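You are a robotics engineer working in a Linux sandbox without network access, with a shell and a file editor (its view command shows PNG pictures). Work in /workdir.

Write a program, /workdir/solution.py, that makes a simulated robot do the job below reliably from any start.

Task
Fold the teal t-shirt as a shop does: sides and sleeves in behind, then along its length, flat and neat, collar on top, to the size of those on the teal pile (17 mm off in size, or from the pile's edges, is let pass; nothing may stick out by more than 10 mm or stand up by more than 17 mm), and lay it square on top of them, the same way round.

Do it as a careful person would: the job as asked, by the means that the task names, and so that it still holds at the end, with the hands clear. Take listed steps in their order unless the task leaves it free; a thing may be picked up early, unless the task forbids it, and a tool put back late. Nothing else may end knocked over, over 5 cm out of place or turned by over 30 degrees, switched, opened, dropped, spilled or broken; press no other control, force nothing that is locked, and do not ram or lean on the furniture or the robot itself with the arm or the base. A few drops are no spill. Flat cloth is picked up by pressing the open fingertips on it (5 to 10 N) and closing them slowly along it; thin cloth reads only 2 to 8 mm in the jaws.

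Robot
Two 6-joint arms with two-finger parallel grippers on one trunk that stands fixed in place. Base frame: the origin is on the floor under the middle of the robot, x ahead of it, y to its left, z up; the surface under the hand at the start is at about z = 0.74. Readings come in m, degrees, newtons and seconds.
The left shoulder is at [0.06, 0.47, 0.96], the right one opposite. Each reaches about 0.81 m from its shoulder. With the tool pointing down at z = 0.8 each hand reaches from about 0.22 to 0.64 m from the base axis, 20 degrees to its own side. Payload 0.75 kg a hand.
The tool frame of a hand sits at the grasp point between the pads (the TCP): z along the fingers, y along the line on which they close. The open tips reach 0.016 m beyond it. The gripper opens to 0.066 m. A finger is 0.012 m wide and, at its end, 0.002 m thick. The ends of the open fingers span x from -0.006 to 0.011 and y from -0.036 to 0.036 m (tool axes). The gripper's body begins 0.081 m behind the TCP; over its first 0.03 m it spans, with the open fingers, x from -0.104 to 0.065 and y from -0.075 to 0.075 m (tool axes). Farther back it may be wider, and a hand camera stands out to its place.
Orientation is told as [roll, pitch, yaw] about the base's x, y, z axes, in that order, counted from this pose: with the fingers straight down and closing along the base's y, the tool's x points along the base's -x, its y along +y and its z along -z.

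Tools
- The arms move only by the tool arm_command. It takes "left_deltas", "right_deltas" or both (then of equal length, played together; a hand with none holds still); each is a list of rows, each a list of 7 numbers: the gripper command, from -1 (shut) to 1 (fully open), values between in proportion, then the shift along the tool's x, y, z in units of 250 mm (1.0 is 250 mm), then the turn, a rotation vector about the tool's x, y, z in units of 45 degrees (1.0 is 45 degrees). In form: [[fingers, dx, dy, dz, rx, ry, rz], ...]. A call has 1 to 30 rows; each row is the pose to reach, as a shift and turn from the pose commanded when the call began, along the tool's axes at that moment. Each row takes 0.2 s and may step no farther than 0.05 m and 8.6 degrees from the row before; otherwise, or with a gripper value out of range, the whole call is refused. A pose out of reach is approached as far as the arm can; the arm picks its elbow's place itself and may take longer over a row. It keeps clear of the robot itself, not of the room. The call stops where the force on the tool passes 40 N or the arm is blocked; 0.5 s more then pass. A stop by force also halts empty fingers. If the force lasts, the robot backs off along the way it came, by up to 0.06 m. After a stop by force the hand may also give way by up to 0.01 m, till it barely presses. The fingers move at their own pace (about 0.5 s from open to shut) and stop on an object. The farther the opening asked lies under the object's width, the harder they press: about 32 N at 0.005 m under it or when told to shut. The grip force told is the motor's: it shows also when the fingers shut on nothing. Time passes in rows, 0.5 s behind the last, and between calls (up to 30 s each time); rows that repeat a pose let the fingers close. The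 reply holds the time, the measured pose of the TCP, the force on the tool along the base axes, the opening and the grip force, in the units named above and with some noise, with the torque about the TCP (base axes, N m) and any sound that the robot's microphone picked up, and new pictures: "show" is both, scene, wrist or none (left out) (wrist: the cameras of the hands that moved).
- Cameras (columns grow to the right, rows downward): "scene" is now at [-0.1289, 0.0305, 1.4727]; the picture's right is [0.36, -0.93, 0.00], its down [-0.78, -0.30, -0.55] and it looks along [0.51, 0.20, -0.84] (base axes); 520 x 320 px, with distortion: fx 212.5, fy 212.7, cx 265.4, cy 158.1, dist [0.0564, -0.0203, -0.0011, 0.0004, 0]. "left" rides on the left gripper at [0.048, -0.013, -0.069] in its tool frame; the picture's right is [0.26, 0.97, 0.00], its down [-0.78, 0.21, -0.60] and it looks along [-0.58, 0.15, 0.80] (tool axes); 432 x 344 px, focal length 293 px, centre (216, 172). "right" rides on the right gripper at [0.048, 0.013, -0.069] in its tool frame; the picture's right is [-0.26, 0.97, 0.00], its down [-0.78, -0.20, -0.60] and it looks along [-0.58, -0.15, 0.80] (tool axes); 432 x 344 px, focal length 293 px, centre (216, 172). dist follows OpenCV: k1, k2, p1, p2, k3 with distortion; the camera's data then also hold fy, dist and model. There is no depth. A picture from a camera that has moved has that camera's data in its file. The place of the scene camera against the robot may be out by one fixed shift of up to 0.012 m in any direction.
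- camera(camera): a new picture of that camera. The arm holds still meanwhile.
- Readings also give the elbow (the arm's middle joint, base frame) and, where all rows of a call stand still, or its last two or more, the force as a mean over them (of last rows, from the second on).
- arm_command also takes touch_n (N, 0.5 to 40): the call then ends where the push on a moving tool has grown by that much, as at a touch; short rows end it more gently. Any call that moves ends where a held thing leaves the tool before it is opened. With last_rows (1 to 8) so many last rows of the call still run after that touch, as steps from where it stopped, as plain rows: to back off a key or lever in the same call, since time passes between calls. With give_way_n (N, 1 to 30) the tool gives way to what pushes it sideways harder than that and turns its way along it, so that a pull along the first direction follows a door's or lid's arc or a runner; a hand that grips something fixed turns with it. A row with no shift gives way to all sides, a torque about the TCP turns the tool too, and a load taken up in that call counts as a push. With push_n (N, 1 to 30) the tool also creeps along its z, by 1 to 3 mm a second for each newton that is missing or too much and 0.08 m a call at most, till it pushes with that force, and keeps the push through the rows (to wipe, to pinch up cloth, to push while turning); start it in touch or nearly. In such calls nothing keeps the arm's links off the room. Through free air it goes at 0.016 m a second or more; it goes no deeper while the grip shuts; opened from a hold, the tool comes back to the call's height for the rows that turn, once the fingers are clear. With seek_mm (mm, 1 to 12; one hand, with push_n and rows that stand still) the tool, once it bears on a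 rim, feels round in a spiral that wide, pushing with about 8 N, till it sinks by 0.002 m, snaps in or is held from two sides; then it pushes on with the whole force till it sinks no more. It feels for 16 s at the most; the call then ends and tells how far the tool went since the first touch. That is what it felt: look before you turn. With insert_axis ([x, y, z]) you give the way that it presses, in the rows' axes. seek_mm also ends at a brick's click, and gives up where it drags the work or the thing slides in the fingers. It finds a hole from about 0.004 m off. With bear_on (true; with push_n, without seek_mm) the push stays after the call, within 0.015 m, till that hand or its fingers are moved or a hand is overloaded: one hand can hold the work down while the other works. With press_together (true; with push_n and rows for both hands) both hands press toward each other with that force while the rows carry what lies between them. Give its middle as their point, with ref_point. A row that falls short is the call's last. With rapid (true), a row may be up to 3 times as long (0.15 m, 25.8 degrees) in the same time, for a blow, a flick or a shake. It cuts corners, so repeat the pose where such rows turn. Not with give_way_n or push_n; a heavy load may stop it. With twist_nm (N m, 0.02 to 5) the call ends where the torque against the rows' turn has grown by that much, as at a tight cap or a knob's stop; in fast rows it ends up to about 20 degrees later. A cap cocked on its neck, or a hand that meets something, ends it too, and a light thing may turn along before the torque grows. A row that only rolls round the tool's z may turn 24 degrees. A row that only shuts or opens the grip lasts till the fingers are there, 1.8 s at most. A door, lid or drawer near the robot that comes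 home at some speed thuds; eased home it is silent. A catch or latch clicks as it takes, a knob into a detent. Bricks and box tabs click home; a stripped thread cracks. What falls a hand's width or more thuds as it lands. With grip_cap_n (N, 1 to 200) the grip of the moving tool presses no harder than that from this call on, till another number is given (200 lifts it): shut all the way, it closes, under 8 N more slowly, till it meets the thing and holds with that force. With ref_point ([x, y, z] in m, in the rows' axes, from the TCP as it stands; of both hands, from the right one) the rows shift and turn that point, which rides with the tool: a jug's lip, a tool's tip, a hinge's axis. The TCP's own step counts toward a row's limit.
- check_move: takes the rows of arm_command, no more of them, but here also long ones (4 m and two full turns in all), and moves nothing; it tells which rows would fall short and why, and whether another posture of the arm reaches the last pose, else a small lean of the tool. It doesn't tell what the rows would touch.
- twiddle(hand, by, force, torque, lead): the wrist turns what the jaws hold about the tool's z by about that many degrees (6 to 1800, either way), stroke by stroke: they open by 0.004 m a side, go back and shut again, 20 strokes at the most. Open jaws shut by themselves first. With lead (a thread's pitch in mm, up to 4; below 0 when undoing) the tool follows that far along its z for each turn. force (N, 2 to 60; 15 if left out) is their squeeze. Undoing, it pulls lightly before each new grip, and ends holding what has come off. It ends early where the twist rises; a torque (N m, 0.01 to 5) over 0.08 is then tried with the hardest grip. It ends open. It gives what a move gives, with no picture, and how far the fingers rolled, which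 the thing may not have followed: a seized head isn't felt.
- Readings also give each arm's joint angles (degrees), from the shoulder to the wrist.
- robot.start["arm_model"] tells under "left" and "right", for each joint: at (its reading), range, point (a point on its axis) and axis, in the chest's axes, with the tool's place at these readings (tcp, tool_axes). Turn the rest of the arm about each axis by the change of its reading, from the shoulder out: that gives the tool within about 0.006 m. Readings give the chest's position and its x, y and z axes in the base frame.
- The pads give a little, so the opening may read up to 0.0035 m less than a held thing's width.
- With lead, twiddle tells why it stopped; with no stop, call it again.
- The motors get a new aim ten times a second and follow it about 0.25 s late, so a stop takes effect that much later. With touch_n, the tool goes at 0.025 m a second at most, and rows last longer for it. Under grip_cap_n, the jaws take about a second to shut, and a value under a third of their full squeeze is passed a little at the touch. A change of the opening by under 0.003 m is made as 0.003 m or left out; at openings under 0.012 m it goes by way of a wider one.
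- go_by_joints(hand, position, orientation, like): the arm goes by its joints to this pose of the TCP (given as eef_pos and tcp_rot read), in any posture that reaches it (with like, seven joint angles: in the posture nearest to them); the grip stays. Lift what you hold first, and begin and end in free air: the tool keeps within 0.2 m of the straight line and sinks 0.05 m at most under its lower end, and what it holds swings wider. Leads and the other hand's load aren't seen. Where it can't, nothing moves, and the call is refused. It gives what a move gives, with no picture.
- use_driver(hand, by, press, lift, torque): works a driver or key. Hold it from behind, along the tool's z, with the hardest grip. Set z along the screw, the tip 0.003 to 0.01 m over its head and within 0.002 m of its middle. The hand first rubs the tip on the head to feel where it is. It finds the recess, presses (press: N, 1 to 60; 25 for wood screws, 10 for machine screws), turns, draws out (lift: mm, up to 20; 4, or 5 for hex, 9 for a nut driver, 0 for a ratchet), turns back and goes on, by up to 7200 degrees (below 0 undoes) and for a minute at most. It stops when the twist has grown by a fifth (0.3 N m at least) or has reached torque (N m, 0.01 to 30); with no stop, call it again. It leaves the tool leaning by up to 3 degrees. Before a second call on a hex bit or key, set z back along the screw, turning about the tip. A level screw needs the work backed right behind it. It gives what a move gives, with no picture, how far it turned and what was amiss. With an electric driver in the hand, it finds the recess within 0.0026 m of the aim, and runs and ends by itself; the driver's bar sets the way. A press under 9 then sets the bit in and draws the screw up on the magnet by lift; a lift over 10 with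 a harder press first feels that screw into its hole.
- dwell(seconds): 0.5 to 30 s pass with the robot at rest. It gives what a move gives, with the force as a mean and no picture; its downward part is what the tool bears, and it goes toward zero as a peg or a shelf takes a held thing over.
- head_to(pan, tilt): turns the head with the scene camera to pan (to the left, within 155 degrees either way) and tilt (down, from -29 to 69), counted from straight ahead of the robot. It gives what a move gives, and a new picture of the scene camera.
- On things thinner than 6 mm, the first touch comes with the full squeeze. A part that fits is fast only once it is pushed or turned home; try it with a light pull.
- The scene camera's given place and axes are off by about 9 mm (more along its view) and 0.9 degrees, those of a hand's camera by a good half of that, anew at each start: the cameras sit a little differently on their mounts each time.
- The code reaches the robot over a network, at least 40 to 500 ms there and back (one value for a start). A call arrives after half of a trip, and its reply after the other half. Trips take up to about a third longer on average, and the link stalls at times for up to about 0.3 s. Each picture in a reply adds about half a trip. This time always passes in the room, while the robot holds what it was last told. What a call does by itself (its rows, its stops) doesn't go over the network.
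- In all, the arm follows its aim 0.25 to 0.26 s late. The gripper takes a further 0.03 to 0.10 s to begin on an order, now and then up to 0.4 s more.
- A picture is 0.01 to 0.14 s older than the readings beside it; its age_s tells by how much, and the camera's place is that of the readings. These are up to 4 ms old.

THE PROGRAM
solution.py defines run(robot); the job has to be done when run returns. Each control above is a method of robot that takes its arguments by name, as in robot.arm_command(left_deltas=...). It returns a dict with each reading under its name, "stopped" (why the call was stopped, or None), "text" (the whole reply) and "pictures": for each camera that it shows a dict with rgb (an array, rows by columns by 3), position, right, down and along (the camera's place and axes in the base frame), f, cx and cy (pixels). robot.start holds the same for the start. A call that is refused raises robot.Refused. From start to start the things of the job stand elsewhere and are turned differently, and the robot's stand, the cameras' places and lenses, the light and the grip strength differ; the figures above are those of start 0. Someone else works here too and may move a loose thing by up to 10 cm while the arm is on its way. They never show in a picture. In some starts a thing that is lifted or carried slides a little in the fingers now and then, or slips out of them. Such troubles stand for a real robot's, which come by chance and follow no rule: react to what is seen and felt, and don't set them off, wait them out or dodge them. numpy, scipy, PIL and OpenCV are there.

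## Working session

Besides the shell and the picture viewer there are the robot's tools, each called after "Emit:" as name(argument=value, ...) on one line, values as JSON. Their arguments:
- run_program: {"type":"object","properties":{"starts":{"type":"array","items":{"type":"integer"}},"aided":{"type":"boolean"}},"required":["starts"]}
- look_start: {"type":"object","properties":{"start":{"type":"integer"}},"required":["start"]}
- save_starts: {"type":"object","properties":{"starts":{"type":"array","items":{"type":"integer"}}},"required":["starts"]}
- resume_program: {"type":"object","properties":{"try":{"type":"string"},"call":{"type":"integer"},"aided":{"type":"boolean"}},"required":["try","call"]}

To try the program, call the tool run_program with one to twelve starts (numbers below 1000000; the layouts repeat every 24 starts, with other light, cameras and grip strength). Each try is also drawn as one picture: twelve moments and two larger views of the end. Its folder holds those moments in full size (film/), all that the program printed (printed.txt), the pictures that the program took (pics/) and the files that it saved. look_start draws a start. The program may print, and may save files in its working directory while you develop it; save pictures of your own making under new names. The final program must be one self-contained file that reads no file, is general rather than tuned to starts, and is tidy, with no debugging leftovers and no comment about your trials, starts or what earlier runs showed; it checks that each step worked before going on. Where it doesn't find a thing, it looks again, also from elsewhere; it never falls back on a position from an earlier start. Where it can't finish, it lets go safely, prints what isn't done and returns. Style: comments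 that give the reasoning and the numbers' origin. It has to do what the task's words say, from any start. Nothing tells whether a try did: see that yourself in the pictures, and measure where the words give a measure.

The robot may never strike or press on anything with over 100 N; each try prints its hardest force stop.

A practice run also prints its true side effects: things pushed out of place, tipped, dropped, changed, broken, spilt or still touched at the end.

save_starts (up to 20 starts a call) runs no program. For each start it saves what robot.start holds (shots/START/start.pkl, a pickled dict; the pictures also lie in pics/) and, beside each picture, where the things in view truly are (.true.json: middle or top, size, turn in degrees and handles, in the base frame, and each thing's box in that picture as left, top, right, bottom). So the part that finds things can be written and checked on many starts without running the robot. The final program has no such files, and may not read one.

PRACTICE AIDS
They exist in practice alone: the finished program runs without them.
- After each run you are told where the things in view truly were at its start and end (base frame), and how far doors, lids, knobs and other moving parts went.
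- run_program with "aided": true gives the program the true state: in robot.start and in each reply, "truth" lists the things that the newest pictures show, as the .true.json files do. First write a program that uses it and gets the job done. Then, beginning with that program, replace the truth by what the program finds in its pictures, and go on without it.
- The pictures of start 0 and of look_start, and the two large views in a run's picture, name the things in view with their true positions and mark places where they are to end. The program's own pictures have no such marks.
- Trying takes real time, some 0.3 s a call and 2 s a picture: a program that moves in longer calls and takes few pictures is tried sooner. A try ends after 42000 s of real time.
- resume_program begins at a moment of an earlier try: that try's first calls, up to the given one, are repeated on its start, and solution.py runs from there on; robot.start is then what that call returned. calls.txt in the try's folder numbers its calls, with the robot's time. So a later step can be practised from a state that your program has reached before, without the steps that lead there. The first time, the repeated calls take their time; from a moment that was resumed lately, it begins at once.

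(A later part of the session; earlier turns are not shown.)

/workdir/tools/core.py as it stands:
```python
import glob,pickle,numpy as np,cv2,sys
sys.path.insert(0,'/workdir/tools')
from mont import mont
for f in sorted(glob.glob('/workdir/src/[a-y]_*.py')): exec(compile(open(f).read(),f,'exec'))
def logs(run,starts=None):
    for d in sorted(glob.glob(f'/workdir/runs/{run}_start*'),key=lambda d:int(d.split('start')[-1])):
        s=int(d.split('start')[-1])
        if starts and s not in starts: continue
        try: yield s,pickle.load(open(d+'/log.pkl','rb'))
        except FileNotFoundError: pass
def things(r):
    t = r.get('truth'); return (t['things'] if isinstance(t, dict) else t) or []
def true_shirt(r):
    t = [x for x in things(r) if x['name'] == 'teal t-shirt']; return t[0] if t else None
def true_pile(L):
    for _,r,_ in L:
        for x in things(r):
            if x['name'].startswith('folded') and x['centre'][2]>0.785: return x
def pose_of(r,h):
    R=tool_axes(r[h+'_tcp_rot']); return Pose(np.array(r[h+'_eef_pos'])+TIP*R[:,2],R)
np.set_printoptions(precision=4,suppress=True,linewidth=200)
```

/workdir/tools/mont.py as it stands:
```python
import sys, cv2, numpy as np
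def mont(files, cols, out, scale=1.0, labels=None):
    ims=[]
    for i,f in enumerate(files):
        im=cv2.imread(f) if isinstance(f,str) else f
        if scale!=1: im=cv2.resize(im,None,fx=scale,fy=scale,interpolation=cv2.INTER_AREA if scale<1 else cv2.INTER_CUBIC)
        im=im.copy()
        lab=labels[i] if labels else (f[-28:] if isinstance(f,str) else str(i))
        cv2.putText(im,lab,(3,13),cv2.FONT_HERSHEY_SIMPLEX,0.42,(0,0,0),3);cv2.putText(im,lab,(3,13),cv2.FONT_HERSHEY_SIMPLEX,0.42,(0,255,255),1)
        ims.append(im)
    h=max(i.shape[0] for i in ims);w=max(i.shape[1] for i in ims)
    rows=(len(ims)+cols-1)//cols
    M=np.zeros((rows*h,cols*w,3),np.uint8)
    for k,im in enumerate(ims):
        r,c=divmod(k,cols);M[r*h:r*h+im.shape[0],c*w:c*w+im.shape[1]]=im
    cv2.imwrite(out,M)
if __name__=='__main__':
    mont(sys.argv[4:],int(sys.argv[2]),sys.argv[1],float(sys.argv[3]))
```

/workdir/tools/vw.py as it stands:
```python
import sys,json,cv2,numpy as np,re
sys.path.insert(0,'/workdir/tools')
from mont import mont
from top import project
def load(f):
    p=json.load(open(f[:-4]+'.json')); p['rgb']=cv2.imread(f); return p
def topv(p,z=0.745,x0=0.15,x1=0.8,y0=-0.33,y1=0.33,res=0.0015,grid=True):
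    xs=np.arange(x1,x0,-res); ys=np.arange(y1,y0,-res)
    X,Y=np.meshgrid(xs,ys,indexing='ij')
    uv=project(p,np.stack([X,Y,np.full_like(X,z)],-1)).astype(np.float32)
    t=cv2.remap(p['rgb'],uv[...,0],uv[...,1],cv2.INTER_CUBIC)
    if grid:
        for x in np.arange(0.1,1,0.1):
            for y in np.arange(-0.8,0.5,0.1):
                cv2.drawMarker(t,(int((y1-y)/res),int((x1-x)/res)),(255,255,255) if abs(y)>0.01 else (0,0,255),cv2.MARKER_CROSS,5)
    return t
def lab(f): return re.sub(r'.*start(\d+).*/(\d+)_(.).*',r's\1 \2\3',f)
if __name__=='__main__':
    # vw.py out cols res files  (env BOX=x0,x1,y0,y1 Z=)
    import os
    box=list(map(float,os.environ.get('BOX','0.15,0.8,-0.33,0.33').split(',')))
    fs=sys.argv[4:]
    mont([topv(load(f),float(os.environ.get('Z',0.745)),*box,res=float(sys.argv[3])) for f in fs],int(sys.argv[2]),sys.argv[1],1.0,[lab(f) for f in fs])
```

```bash
cd /workdir && cat u3.py && cat u4.py && grep -h "TELL\|MISHAP\|TROUBLE" runs/073_start*/log.txt | head -80
```

```text
cat: u3.py: No such file or directory
```

```bash
cd /workdir && cat src/b_vision.py; cat pics.py; for d in runs/073_start*; do echo $d; grep "MISHAP" $d/log.txt; done
```

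```text
# ---------------------------------------------------------------- pictures

class View:
    """A picture with its camera, corrected by a turn and a shift in the camera's own axes."""

    def __init__(self, picture, correction=np.zeros(6)):
        self.picture = picture
        self.rgb = np.asarray(picture['rgb'], np.float32)
        axes = np.column_stack([picture['right'], picture['down'], picture['along']])
        self.eye = np.array(picture['position']) + axes @ correction[3:]
        self.axes = axes @ Rotation.from_rotvec(correction[:3]).as_matrix()

    def pixels(self, points):
        p = self.picture
        local = (points - self.eye) @ self.axes
        depth = np.maximum(local[..., 2], 1e-3)
        x, y = np.clip(local[..., 0] / depth, -2, 2), np.clip(local[..., 1] / depth, -2, 2)
        k1, k2, p1, p2, k3 = p.get('dist', (0, 0, 0, 0, 0))
        r2 = x * x + y * y
        radial = np.maximum(1 + r2 * (k1 + r2 * (k2 + r2 * k3)), 0.8)
        u = x * radial + 2 * p1 * x * y + p2 * (r2 + 2 * x * x)
        v = y * radial + 2 * p2 * x * y + p1 * (r2 + 2 * y * y)
        return np.stack([u * p['f'] + p['cx'], v * p.get('fy', p['f']) + p['cy']], -1)

    def colours(self, grid, height):
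        """The picture laid out on a grid of (x, y) places at this height; black where it ends."""
        points = np.concatenate([grid, np.full(grid.shape[:2] + (1,), TABLE + height)], -1)
        at = self.pixels(points).astype(np.float32)
        return cv2.remap(self.rgb, at[..., 0], at[..., 1], cv2.INTER_LINEAR)

    def patches(self, grid, height, without=None):
        """The outlines of the teal patches on a grid, as (x, y) points, largest first.

        What the solid with the corners `without` covers in the picture is left out.
        """
        cell = grid[1, 0, 0] - grid[0, 0, 0]
        teal = tealness(self.colours(grid, height))
        if without is not None:
            rays = without - self.eye
            cover = self.eye[:2] + rays[:, :2] * ((TABLE + height - self.eye[2]) / rays[:, 2:])
            cells = np.round((cover - grid[0, 0]) / cell).astype(np.int32)[:, ::-1]
            cv2.fillConvexPoly(teal, cv2.convexHull(np.ascontiguousarray(cells)), -1.0)
        sure = cv2.morphologyEx((teal > 0.07).astype(np.uint8), cv2.MORPH_OPEN, np.ones((3, 3)))
        # The edge lies half way from wood to cloth; the grey robot does too, so only next to sure cloth.
        mask = (cv2.dilate(sure, np.ones((5, 5))) > 0) & (teal > -0.03)
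        contours, _ = cv2.findContours(mask.astype(np.uint8), cv2.RETR_EXTERNAL, cv2.CHAIN_APPROX_NONE)
        contours = sorted(contours, key=cv2.contourArea, reverse=True)
        return [grid[c[:, 0, 1], c[:, 0, 0]] for c in contours if cv2.contourArea(c) * cell ** 2 > 1e-4]


def grid_round(centre, reach, cell):
    """Places (x, y) in rows and columns, out to reach on each side of centre."""
    xs, ys = (np.arange(c - r, c + r, cell) for c, r in zip(centre, np.broadcast_to(reach, 2)))
    return np.stack(np.meshgrid(xs, ys, indexing='ij'), -1)


def tealness(rgb):
    """About +0.2 on the cloth, -0.25 on wood and 0 on the robot, in light and in shadow."""
    return (np.minimum(rgb[..., 1], rgb[..., 2]) - rgb[..., 0]) / (rgb.sum(-1) + 10)


def area(outline):
    return cv2.contourArea(cv2.convexHull(outline.astype(np.float32)))


def farthest(points, way, band=0.002):
    """The middle of the points that lie farthest along a direction."""
    along = points @ way
    return points[along >= along.max() - band].mean(0)


def edge(outline, outward, middle, reach):
    """A point on the outline's straight edge and its normal, from the stretch within reach of middle."""
    along = left_of(outward)
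    places = (outline - middle) @ along
    rim = [farthest(outline[near], outward, 0.001) for near in
           (np.abs(places - place) < 0.003 for place in np.arange(-reach, reach, 0.005)) if near.any()]
    if len(rim) < 8:
        raise Trouble('an edge of the shirt is not in view')
    x, y = ((np.array(rim) - middle) @ np.column_stack([along, outward])).T
    slope, offset = siegelslopes(y, x)          # by medians first, so a hand before the edge does no harm
    close = np.abs(y - offset - slope * x) <= max(0.005, np.median(np.abs(y - offset - slope * x)))
    slope, offset = np.polyfit(x[close], y[close], 1)
    return middle + offset * outward, unit(outward - slope * along)


def printed_area(view, outline, height):
    """How much of what lies well within an outline is not teal (m2)."""
    grid = grid_round((outline.min(0) + outline.max(0)) / 2, np.ptp(outline, axis=0) / 2 + 0.01, 0.002)
    inside = np.zeros(grid.shape[:2], np.uint8)
    cv2.fillPoly(inside, [np.ascontiguousarray(np.round((outline - grid[0, 0]) / 0.002).astype(np.int32)[:, ::-1])], 1)
    return np.sum((cv2.erode(inside, np.ones((15, 15))) > 0) & (tealness(view.colours(grid, height)) < 0.04)) * 0.002 ** 2


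def white_hills(view, outline, height):
    """The places (4 mm2 each) of each print of white hills, 55 cm2 in size, that lies within an outline."""
    grid = grid_round((outline.min(0) + outline.max(0)) / 2, np.ptp(outline, axis=0) / 2 + 0.05, 0.002)
    inside = np.zeros(grid.shape[:2], np.uint8)
    cells = np.round((outline - grid[0, 0]) / 0.002).astype(np.int32)[:, ::-1]
    cv2.fillConvexPoly(inside, cv2.convexHull(np.ascontiguousarray(cells)), 1)
    rgb = view.colours(grid, height)
    # In blue light the white is twice as bright as the cloth, the wood and the print's yellow.
    cloth, white = np.percentile(rgb[inside > 0, 2], (50, 97))
    _, labels = cv2.connectedComponents((rgb[..., 2] > (cloth + white) / 2).astype(np.uint8))
    sizes = np.bincount(labels[inside > 0])
    found = [grid[(labels == label) & (tealness(rgb) < 0.09)] for label in np.flatnonzero(sizes > 600) if label]
    return [hills for hills in found if 800 < len(hills) < 2000]


def visible_tip(pose):
    """The last 5 mm of the fingers are too thin for the scene camera; their middle lies at tool x = 2.5 mm."""
    return pose.tip + pose.axes @ np.array([0.0025, 0.0, -0.005])


def fingertip_pixel(view, empty, pose):
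    """Where the shut fingers end in a scene picture, or None; empty is that picture without the hands."""
    expected, behind = view.pixels(np.array([visible_tip(pose), pose.tip - 0.03 * pose.axes[:, 2]]))
    pointing = unit(expected - behind)
    offsets = np.stack(np.meshgrid(*[np.arange(-16, 16, 0.2)] * 2), -1)
    at = (expected + offsets).astype(np.float32)
    now, before = (cv2.remap(v.rgb, at[..., 0], at[..., 1], cv2.INTER_LINEAR) for v in (view, empty))
    if np.mean(tealness(before) < -0.05) < 0.9:
        return None
    ratio = now[..., 0] / (before[..., 0] + 1)
    # Half way from the wood's brightness to the black fingers'.
    dark = ratio < (np.percentile(ratio, 75) + np.percentile(ratio, 3)) / 2
    count, labels, stats, _ = cv2.connectedComponentsWithStats(dark.astype(np.uint8))
    if count < 2 or np.percentile(ratio, 3) > 0.55:
        return None
    end = farthest(offsets[labels == 1 + np.argmax(stats[1:, cv2.CC_STAT_AREA])], pointing, 0.8)
    return expected + end if np.abs(end).max() < 13 else None


def scene_correction(picture, tips, pixels):
    """The camera's turn and shift that bring the fingertips to their pixels.

    The residuals are weighed by what is stated of them: the arms read to about a pixel, and the
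    camera is off by about 0.9 degrees and, with its fixed shift, by about 12 mm.
    """
    spread = np.array([math.radians(0.7)] * 3 + [0.009] * 3)

    def residuals(scaled):
        return np.append(View(picture, scaled * spread).pixels(tips) - pixels, scaled)
    return least_squares(residuals, np.zeros(6), loss='soft_l1', f_scale=2.0).x * spread


def wrist_correction(pictures, pose):
    """The hand camera's shift across its view that puts the shut fingertips at their peak in its pictures."""
    # The fingers ride with the camera, so they alone are dark in every picture.
    bright = cv2.GaussianBlur(np.max([np.asarray(p['rgb'], np.float32).max(-1) for p in pictures], 0), (0, 0), 1.0)
    view = View(pictures[-1])
    peak = pose.tip + 0.0085 * pose.axes[:, 0]      # the corner of the fingers' end that faces the camera
    expected = view.pixels(peak)
    u, v = np.round(expected).astype(int)
    window = bright[v - 60:v + 70, u - 70:u + 70].astype(np.uint8)
    dark = cv2.threshold(window, 0, 1, cv2.THRESH_BINARY_INV | cv2.THRESH_OTSU)[1]
    _, labels, stats, _ = cv2.connectedComponentsWithStats(dark)
    rows, columns = np.nonzero(labels == 1 + np.argmax(stats[1:, cv2.CC_STAT_AREA]))
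    found = farthest(np.column_stack([columns + u - 70, rows + v - 60]), np.array([0, -1]), 2)
    depth = (peak - view.eye) @ view.axes[:, 2]
    return np.array([0, 0, 0, *((expected - found) * depth / view.picture['f']), 0])

runs/073_start172
runs/073_start173
MISHAP fold_first_side the shirt does not come to lie flat
runs/073_start174
runs/073_start175
runs/073_start176
MISHAP fetch_pile the pile does not slide
runs/073_start177
runs/073_start178
runs/073_start179
runs/073_start180
runs/073_start181
runs/073_start182
runs/073_start183cat: pics.py: No such file or directory
```

```bash
cd /workdir && ls tools | tr '\n' ' '; cat tools/u3.py; cat tools/u4.py; cat tools/pics.py; cat tools/core.py; grep "TELL" runs/073_start*/log.txt | cut -c1-220
```

```text
core.py crop.py cuffs.py dry.py dry2.py dry3.py dry4.py dry5.py dry6.py dry7.py lg.sh miss.py mont.py pics.py pilefit.py pinches.py seq.py snaps.py stereo.py t1.py t2.py t3.py t4.py t5.py t6.py t7.py t8.py t9.py top.py u1.py u2.py u3.py u4.py v1.py vw.py w1.py x1.py x2.py x3.py x4.py zoom.py exec(open('tools/core.py').read())
import re
def hullish(V,f,h):
    os_=V.patches(grid_round(f.origin,0.16,0.001),h); os_=[o for o in os_ if (np.abs(f.of(o.mean(0)))<(0.12,0.1)).all()]
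    return np.concatenate(os_)
ims=[];labs=[]
def draw(W,g,h,lab):
    u,v=np.meshgrid(np.arange(0.15,-0.15,-0.0008),np.arange(0.13,-0.13,-0.0008),indexing='ij'); G=g.origin+u[...,None]*g.along+v[...,None]*g.across
    im=np.ascontiguousarray(np.clip(W.colours(G,h)*1.3,0,255).astype(np.uint8)[...,::-1])
    for m,c in ((0,(0,255,255)),(0.01,(0,0,255))):
        cv2.rectangle(im,(round((0.13-0.0945-m)/0.0008),round((0.15-0.1145-m)/0.0008)),(round((0.13+0.0945+m)/0.0008),round((0.15+0.1145+m)/0.0008)),c,1)
    ims.append(im); labs.append(lab)
for run in sys.argv[1].split(','):
  for s,L in logs(run):
    corr=pickle.load(open(f'/workdir/runs/{run}_start{s}/state.pkl','rb'))[0]
    k=[i for i,(t,r,_) in enumerate(L) if 'turn_onto_pile' in t]
    if not k: continue
    downs=[i for i,(t,r,_) in enumerate(L) if 'look_down' in t and 'right' in (r.get('pictures') or {})]
    b=[i for i in downs if i<k[0]][-1]; after=[i for i in downs if i>k[-1]]
    if not after: continue
    V=View(L[b][1]['pictures']['right'],corr['right']); p=true_pile(L[b:]); f=Frame(np.array(p['centre'][:2]),direction(p['yaw']+90))
    o=hullish(V,f,0.052)
    (l,ln),(r_,rn)=(edge(o,sg*f.across,f.origin,0.08) for sg in (1,-1)); g=Frame((l+r_)/2,-left_of(unit(ln-rn)))
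    q=g.of(o)[:,0]; g=g.moved((q.min()+q.max())/2)
    size=np.array([np.ptp(q),(l-r_)@g.across])
    if len(sys.argv)>2: draw(V,g,0.052,f'{s} pile')
    for a in after:
        W=View(L[a][1]['pictures']['right'],corr['right']); o2=hullish(W,f,0.075); q=g.of(o2)
        pl=np.arange(-0.1,0.101,0.025)
        print(s,a,'pile',np.round(1000*size),np.round(1000*f.of(g.origin)),round(f.turn_to(g),1),'top',round(1000*(true_shirt(L[a][1])['top_z']-0.802)),'ends',np.round(1000*(np.array([-q[:,0].min(),q[:,0].max()])-0.1145)),'L',np.round(1000*(g.rim(o2,1,pl)-0.0945)).astype(int),'R',np.round(1000*(g.rim(o2,-1,pl)-0.0945)).astype(int))
        draw(W,g,0.075,f'{run} {s}.{a}')
mont(ims,min(6,len(ims)),'/tmp/a.png',1.0,labs)
exec(open('tools/core.py').read())
import re
ims=[];labs=[]
for run in sys.argv[1].split(','):
  for s,L in logs(run,list(map(int,sys.argv[2].split(','))) if len(sys.argv)>2 else None):
    corr=pickle.load(open(f'/workdir/runs/{run}_start{s}/state.pkl','rb'))[0]
    downs=[i for i,(t,r,_) in enumerate(L) if 'look_down' in t and 'right' in (r.get('pictures') or {})]
    def last(p): 
        k=[i for i,(t,r,_) in enumerate(L) if re.search(p,t)]; k=[i for i in downs if k and i>k[-1]]; return k[0] if k else None
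    for name,i,h,sg in (('strip',last('fold_far_side'),0.01,-1),('stage',last(r'job\.stage'),0.015,1),('laid',last('turn_onto_pile'),0.075,1)):
        if i is None: continue
        V=View(L[i][1]['pictures']['right'],corr['right']); T=true_shirt(L[i][1]); c=np.array(T['corners'])[:,:2]; m=c.mean(0)
        up=unit(np.array(T['neck'][:2])-m); g=Frame(m,up)
        o=np.concatenate([o for o in V.patches(grid_round(m,0.27,0.001),h) if (np.abs(g.of(o.mean(0)))<(0.12,0.09)).all()])
        if name=='strip': g=g.moved(0.1)
        (l,ln),(r_,rn)=(edge(o,k*g.across,g.origin,0.08) for k in (1,-1)); g=Frame((l+r_)/2,-left_of(unit(ln-rn)))
        g=g.moved(g.of(o)[:,0].max()); pl=-np.arange(0.04,0.39 if name=='strip' else 0.23,0.03)
        a,b=g.rim(o,1,pl),g.rim(o,-1,pl)
        if name!='laid': a,b=b,a
        print(s,name,'len',round(1000*np.ptp(g.of(o)[:,0])),'W',np.round(1000*(a+b)).astype(int),'near',np.round(1000*b).astype(int))
        u,v=np.meshgrid(np.arange(0.02,-0.27,-0.001),np.arange(0.125,-0.125,-0.001)*(1 if name=='laid' else -1),indexing='ij'); G=g.origin+u[...,None]*g.along+v[...,None]*g.across
        im=np.ascontiguousarray(np.clip(V.colours(G,h)*1.3,0,255).astype(np.uint8)[...,::-1]); cv2.rectangle(im,(30,20),(219,249),(0,255,255),1); ims.append(im); labs.append(f'{s} {name} {round(1000*(T["top_z"]-(0.802 if name=="laid" else 0.74)))}')
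mont(ims,min(6,len(ims)),'/tmp/a.png',1.0,labs)
# pics.py out cols scale run cam tagregex[:k] [starts]   -> montage of pictures in log.pkl; cam 'top' = rectified scene
import sys,pickle,re,glob,os,cv2,numpy as np
sys.path.insert(0,'/workdir/tools')
from mont import mont
from vw import topv
out,cols,scale,run=sys.argv[1],int(sys.argv[2]),float(sys.argv[3]),sys.argv[4]
specs=sys.argv[5].split(',')
ds=sorted(glob.glob(f'/workdir/runs/{run}_start*'),key=lambda d:int(d.split('start')[-1]))
if len(sys.argv)>6: ds=[f'/workdir/runs/{run}_start{s}' for s in sys.argv[6].split(',')]
box=list(map(float,os.environ.get('BOX','0.18,0.72,-0.29,0.29').split(',')))
crop=os.environ.get('CROP')
ims=[];labs=[]
for d in ds:
    try: L=pickle.load(open(d+'/log.pkl','rb'))
    except Exception as e: continue
    v=open(d+'/log.txt').readline().split()[1:2]
    for sp in specs:
        cam,tag,*k=sp.split(':')
        c={'top':'scene','s':'scene','l':'left','r':'right','tl':'left','tr':'right'}[cam]
        hits=[(t,r['pictures'][c]) for t,r,_ in L if re.search(tag,t) and c in (r.get('pictures') or {})]
        if k:
            try: hits=[hits[int(k[0])]]
            except IndexError: hits=[]
        if not hits and len(specs)>1 and ims: ims.append(np.zeros_like(ims[-1])); labs.append('')
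        for t,p in hits:
            p=dict(p); p['rgb']=np.ascontiguousarray(p['rgb'][...,::-1])
            if cam[0]=='t': im=topv(p,float(os.environ.get('Z',0.745)),*box,res=0.002/scale)
            else:
                im=p['rgb']
                if crop: x0,y0,x1,y1=map(int,crop.split(',')); im=im[y0:y1,x0:x1]
                im=cv2.resize(im,None,fx=scale,fy=scale,interpolation=cv2.INTER_AREA if scale<1 else cv2.INTER_CUBIC)
            ims.append(im); labs.append(f"s{d.split('start')[-1]} v{''.join(v)} {t}")
mont(ims,cols,out,1.0,labs)
import glob,pickle,numpy as np,cv2,sys
sys.path.insert(0,'/workdir/tools')
from mont import mont
for f in sorted(glob.glob('/workdir/src/[a-y]_*.py')): exec(compile(open(f).read(),f,'exec'))
def logs(run,starts=None):
    for d in sorted(glob.glob(f'/workdir/runs/{run}_start*'),key=lambda d:int(d.split('start')[-1])):
        s=int(d.split('start')[-1])
        if starts and s not in starts: continue
        try: yield s,pickle.load(open(d+'/log.pkl','rb'))
        except FileNotFoundError: pass
def things(r):
    t = r.get('truth'); return (t['things'] if isinstance(t, dict) else t) or []
def true_shirt(r):
    t = [x for x in things(r) if x['name'] == 'teal t-shirt']; return t[0] if t else None
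def true_pile(L):
    for _,r,_ in L:
        for x in things(r):
            if x['name'].startswith('folded') and x['centre'][2]>0.785: return x
def pose_of(r,h):
    R=tool_axes(r[h+'_tcp_rot']); return Pose(np.array(r[h+'_eef_pos'])+TIP*R[:,2],R)
np.set_printoptions(precision=4,suppress=True,linewidth=200)
runs/073_start172/log.txt:TELL laid [0.366, -0.191, 0.792] -87.0 [[-100, 78, 17], [-94, -93, 25], [118, -74, -4], [103, 77, 7]] 0.848
runs/073_start172/log.txt:TELL patted [0.366, -0.191, 0.792] -87.0 [[-103, 78, 11], [-101, -96, 13], [121, -73, -4], [103, 78, 5]] 0.839
runs/073_start172/log.txt:TELL end [0.546, -0.532, 0.792] -92.0 [[-103, 78, 11], [-101, -97, 13], [122, -74, -4], [103, 78, 5]] 0.84
runs/073_start174/log.txt:TELL laid [0.373, -0.199, 0.792] -87.0 [[-108, -73, 30], [78, -97, 5], [100, 68, 6], [-100, 96, 12]] 0.842
runs/073_start174/log.txt:TELL patted [0.373, -0.199, 0.792] -87.0 [[-115, -79, 15], [80, -98, 3], [101, 69, 12], [-101, 95, 9]] 0.837
runs/073_start174/log.txt:TELL end [0.464, -0.399, 0.792] -67.0 [[-102, 94, 9], [-116, -80, 17], [81, -98, 3], [100, 69, 12]] 0.837
runs/073_start175/log.txt:TELL laid [0.38, -0.192, 0.792] -90.0 [[-101, -74, 21], [101, -85, 8], [109, 84, 9], [-90, 98, 19]] 0.835
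runs/073_start175/log.txt:TELL patted [0.38, -0.192, 0.792] -90.0 [[-103, -76, 22], [102, -85, 8], [109, 83, 10], [-92, 97, 17]] 0.833
runs/073_start175/log.txt:TELL end [0.427, -0.642, 0.792] -117.0 [[-103, -77, 22], [102, -86, 7], [109, 84, 8], [-93, 97, 18]] 0.834
runs/073_start177/log.txt:TELL laid [0.384, -0.185, 0.792] -88.0 [[-97, 105, 9], [-105, -78, 20], [89, -87, 13], [81, 120, -46]] 0.837
runs/073_start177/log.txt:TELL patted [0.384, -0.185, 0.792] -88.0 [[-101, 105, 2], [-112, -79, 15], [88, -89, 11], [79, 125, -50]] 0.833
runs/073_start177/log.txt:TELL end [0.549, -0.59, 0.792] -118.0 [[-111, -79, 15], [88, -89, 10], [61, 136, -60], [-101, 103, 3]] 0.833
runs/073_start178/log.txt:TELL laid [0.381, -0.187, 0.792] -89.0 [[-96, 92, 25], [-100, -71, 19], [94, -80, 20], [96, 95, 14]] 0.84
runs/073_start178/log.txt:TELL patted [0.381, -0.187, 0.792] -89.0 [[-102, 90, 10], [-106, -71, 10], [94, -80, 22], [97, 94, 18]] 0.836
runs/073_start178/log.txt:TELL end [0.398, -0.419, 0.792] -105.0 [[-106, -72, 11], [94, -78, 21], [95, 96, 18], [-103, 89, 10]] 0.836
runs/073_start179/log.txt:TELL laid [0.375, -0.199, 0.792] -86.0 [[-108, -76, 18], [92, -86, 14], [109, 65, 20], [-97, 83, 22]] 0.846
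runs/073_start179/log.txt:TELL patted [0.375, -0.199, 0.792] -86.0 [[-102, 82, 18], [-114, -78, 11], [93, -88, 14], [89, 91, 12]] 0.839
runs/073_start179/log.txt:TELL end [0.339, -0.399, 0.792] -89.0 [[-113, -78, 11], [93, -89, 14], [89, 91, 12], [-102, 83, 19]] 0.839
runs/073_start180/log.txt:TELL laid [0.389, -0.204, 0.792] -94.0 [[-102, -68, 31], [84, -90, 22], [111, 75, 7], [-103, 85, 22]] 0.843
runs/073_start180/log.txt:TELL patted [0.389, -0.204, 0.792] -94.0 [[-110, -66, 11], [83, -90, 17], [109, 76, 8], [-105, 84, 20]] 0.839
runs/073_start180/log.txt:TELL end [0.477, -0.479, 0.792] -93.0 [[-109, -66, 13], [83, -89, 17], [109, 77, 7], [-106, 85, 20]] 0.839
runs/073_start181/log.txt:TELL laid [0.378, -0.184, 0.792] -90.0 [[-105, -80, 17], [77, -105, 7], [113, 68, 9], [-100, 84, 15]] 0.837
runs/073_start181/log.txt:TELL patted [0.378, -0.184, 0.792] -89.0 [[-113, -77, 14], [75, -107, 7], [111, 62, 12], [-103, 83, 11]] 0.838
runs/073_start181/log.txt:TELL end [0.427, -0.453, 0.792] -121.0 [[-112, -80, 15], [79, -106, 7], [111, 66, 13], [-104, 81, 11]] 0.838
runs/073_start182/log.txt:TELL laid [0.377, -0.183, 0.792] -89.0 [[-105, 83, 15], [-95, -85, 13], [87, -94, 9], [97, 79, 5]] 0.844
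runs/073_start182/log.txt:TELL patted [0.377, -0.183, 0.792] -89.0 [[-109, 84, 9], [-105, -79, 16], [85, -95, 8], [87, 86, 4]] 0.844
runs/073_start182/log.txt:TELL end [0.485, -0.49, 0.792] -119.0 [[-105, -79, 16], [86, -94, 8], [95, 78, 4], [-108, 85, 10]] 0.843
runs/073_start183/log.txt:TELL laid [0.378, -0.184, 0.792] -90.0 [[-112, 85, 27], [-106, -66, 18], [91, -67, 9], [86, 101, 2]] 0.841
runs/073_start183/log.txt:TELL patted [0.378, -0.184, 0.792] -90.0 [[-118, 82, 10], [-115, -67, 15], [90, -70, 9], [87, 97, 5]] 0.838
```

```bash
cd /workdir && python3 tools/u3.py 073 2>&1 | tail -30; cp /tmp/a.png /tmp/a73.png
```

```text
172 86 pile [225. 183.] [-11.  36.] -2.6 top 46 ends [ 2. 10.] L [ -8 -12 -12 -11 -10 -10  -8 -10 -19] R [ 3  1  0  1  5  8  9  4 -2]
172 98 pile [225. 183.] [-11.  36.] -2.6 top 37 ends [ 5. 10.] L [ -9 -11 -11 -11 -10  -9  -7  -6 -19] R [ 2  0  1  2  6  6  6  4 -2]
174 79 pile [220. 178.] [  7. -16.] -0.8 top 40 ends [ 3. -2.] L [  8   7   6   4   1  -3  -4  -7 -25] R [-18 -13 -12 -10  -5  -2   1  -5 -21]
174 91 pile [220. 178.] [  7. -16.] -0.8 top 35 ends [ 5. -1.] L [  8   7   6   2   2  -2  -2  -7 -21] R [-17 -15 -10  -7  -4  -2   2  -3 -18]
175 76 pile [222. 179.] [  8. -16.] 7.2 top 33 ends [-3.  4.] L [ 2  4  4  7 10 13 14  9 -8] R [-17 -13 -13  -9  -6  -3   2   3  -1]
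175 88 pile [222. 179.] [  8. -16.] 7.2 top 31 ends [-2.  2.] L [ 2  5  4  7 10 13 14  9 -7] R [-16 -13 -12  -8  -5  -2   3   3  -1]
177 76 pile [217. 176.] [ 0. -6.] 1.2 top 35 ends [-3. -3.] L [ 11  11  10   8   8   5   7  -3 -16] R [-13 -13 -14  -9  -5  -1   0   0 -21]
177 88 pile [217. 176.] [ 0. -6.] 1.2 top 31 ends [ 0. -5.] L [ 12  11   9   8   9   5  11  -4 -16] R [-16 -13 -12  -6  -2   3   5   5 -45]
178 76 pile [226. 183.] [13. -9.] 2.9 top 38 ends [-4. -1.] L [ 5  4  2  3  5  9 11  9  5] R [-16 -11 -11 -10  -6  -1   1  -6 -10]
178 88 pile [226. 183.] [13. -9.] 2.9 top 34 ends [-0. -3.] L [2 3 2 2 6 7 9 8 4] R [-16 -11 -11 -10  -6   1   1  -5 -10]
179 76 pile [222. 179.] [ 3. 11.] 0.2 top 44 ends [ 3. -2.] L [ -6  -3  -4  -4  -5  -2   0   0 -15] R [-15 -11 -10  -8  -2   1   2   0 -22]
179 88 pile [222. 179.] [ 3. 11.] 0.2 top 37 ends [ 5. -2.] L [ -7  -4  -4  -5  -3   0   1   0 -16] R [-15 -12  -8  -4   2   2   1   1 -17]
180 75 pile [219. 177.] [12.  2.] -0.2 top 41 ends [1. 5.] L [ -4  -8  -6  -6  -7  -6  -1  -7 -17] R [-17 -14 -14 -12 -10  -5  -3  -1 -26]
180 86 pile [219. 177.] [12.  2.] -0.2 top 37 ends [4. 5.] L [ -5  -9  -8  -9  -6  -6   0  -8 -16] R [-17 -14 -14 -12  -8  -6  -5  -2 -26]
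181 86 pile [215. 174.] [-8. 14.] 0.6 top 35 ends [-3.  1.] L [-11 -16 -12  -9  -6  -3  -1 -13 -29] R [-11 -14 -11  -5   0   5   9   8 -18]
181 98 pile [215. 174.] [-8. 14.] 0.6 top 36 ends [ 1. -0.] L [-15 -15 -12  -9  -5  -1  -1 -14 -32] R [-12 -10  -7  -1   5   7  11   8 -19]
182 86 pile [226. 181.] [-9.  6.] 1.0 top 42 ends [2. 1.] L [ -2  -1   0  -3  -5  -1  -6  -6 -13] R [-11  -7  -4  -1   1   4   7   7  -9]
182 98 pile [226. 181.] [-9.  6.] 1.0 top 42 ends [ 3. -1.] L [ -2  -1   1  -2  -3  -8  -8  -9 -19] R [-12  -6  -3   0   2   5   9   9  -8]
183 76 pile [219. 179.] [ 18. -10.] 1.2 top 39 ends [  3. -10.] L [  2  -2  -2   2   7   9   8   6 -14] R [-19 -13 -12 -10  -9  -9  -8  -9 -44]
183 88 pile [219. 179.] [ 18. -10.] 1.2 top 36 ends [  9. -10.] L [ -1  -3  -2   2   7   7   5   3 -17] R [-19 -13 -12 -10  -9  -8  -9  -9 -43]
```

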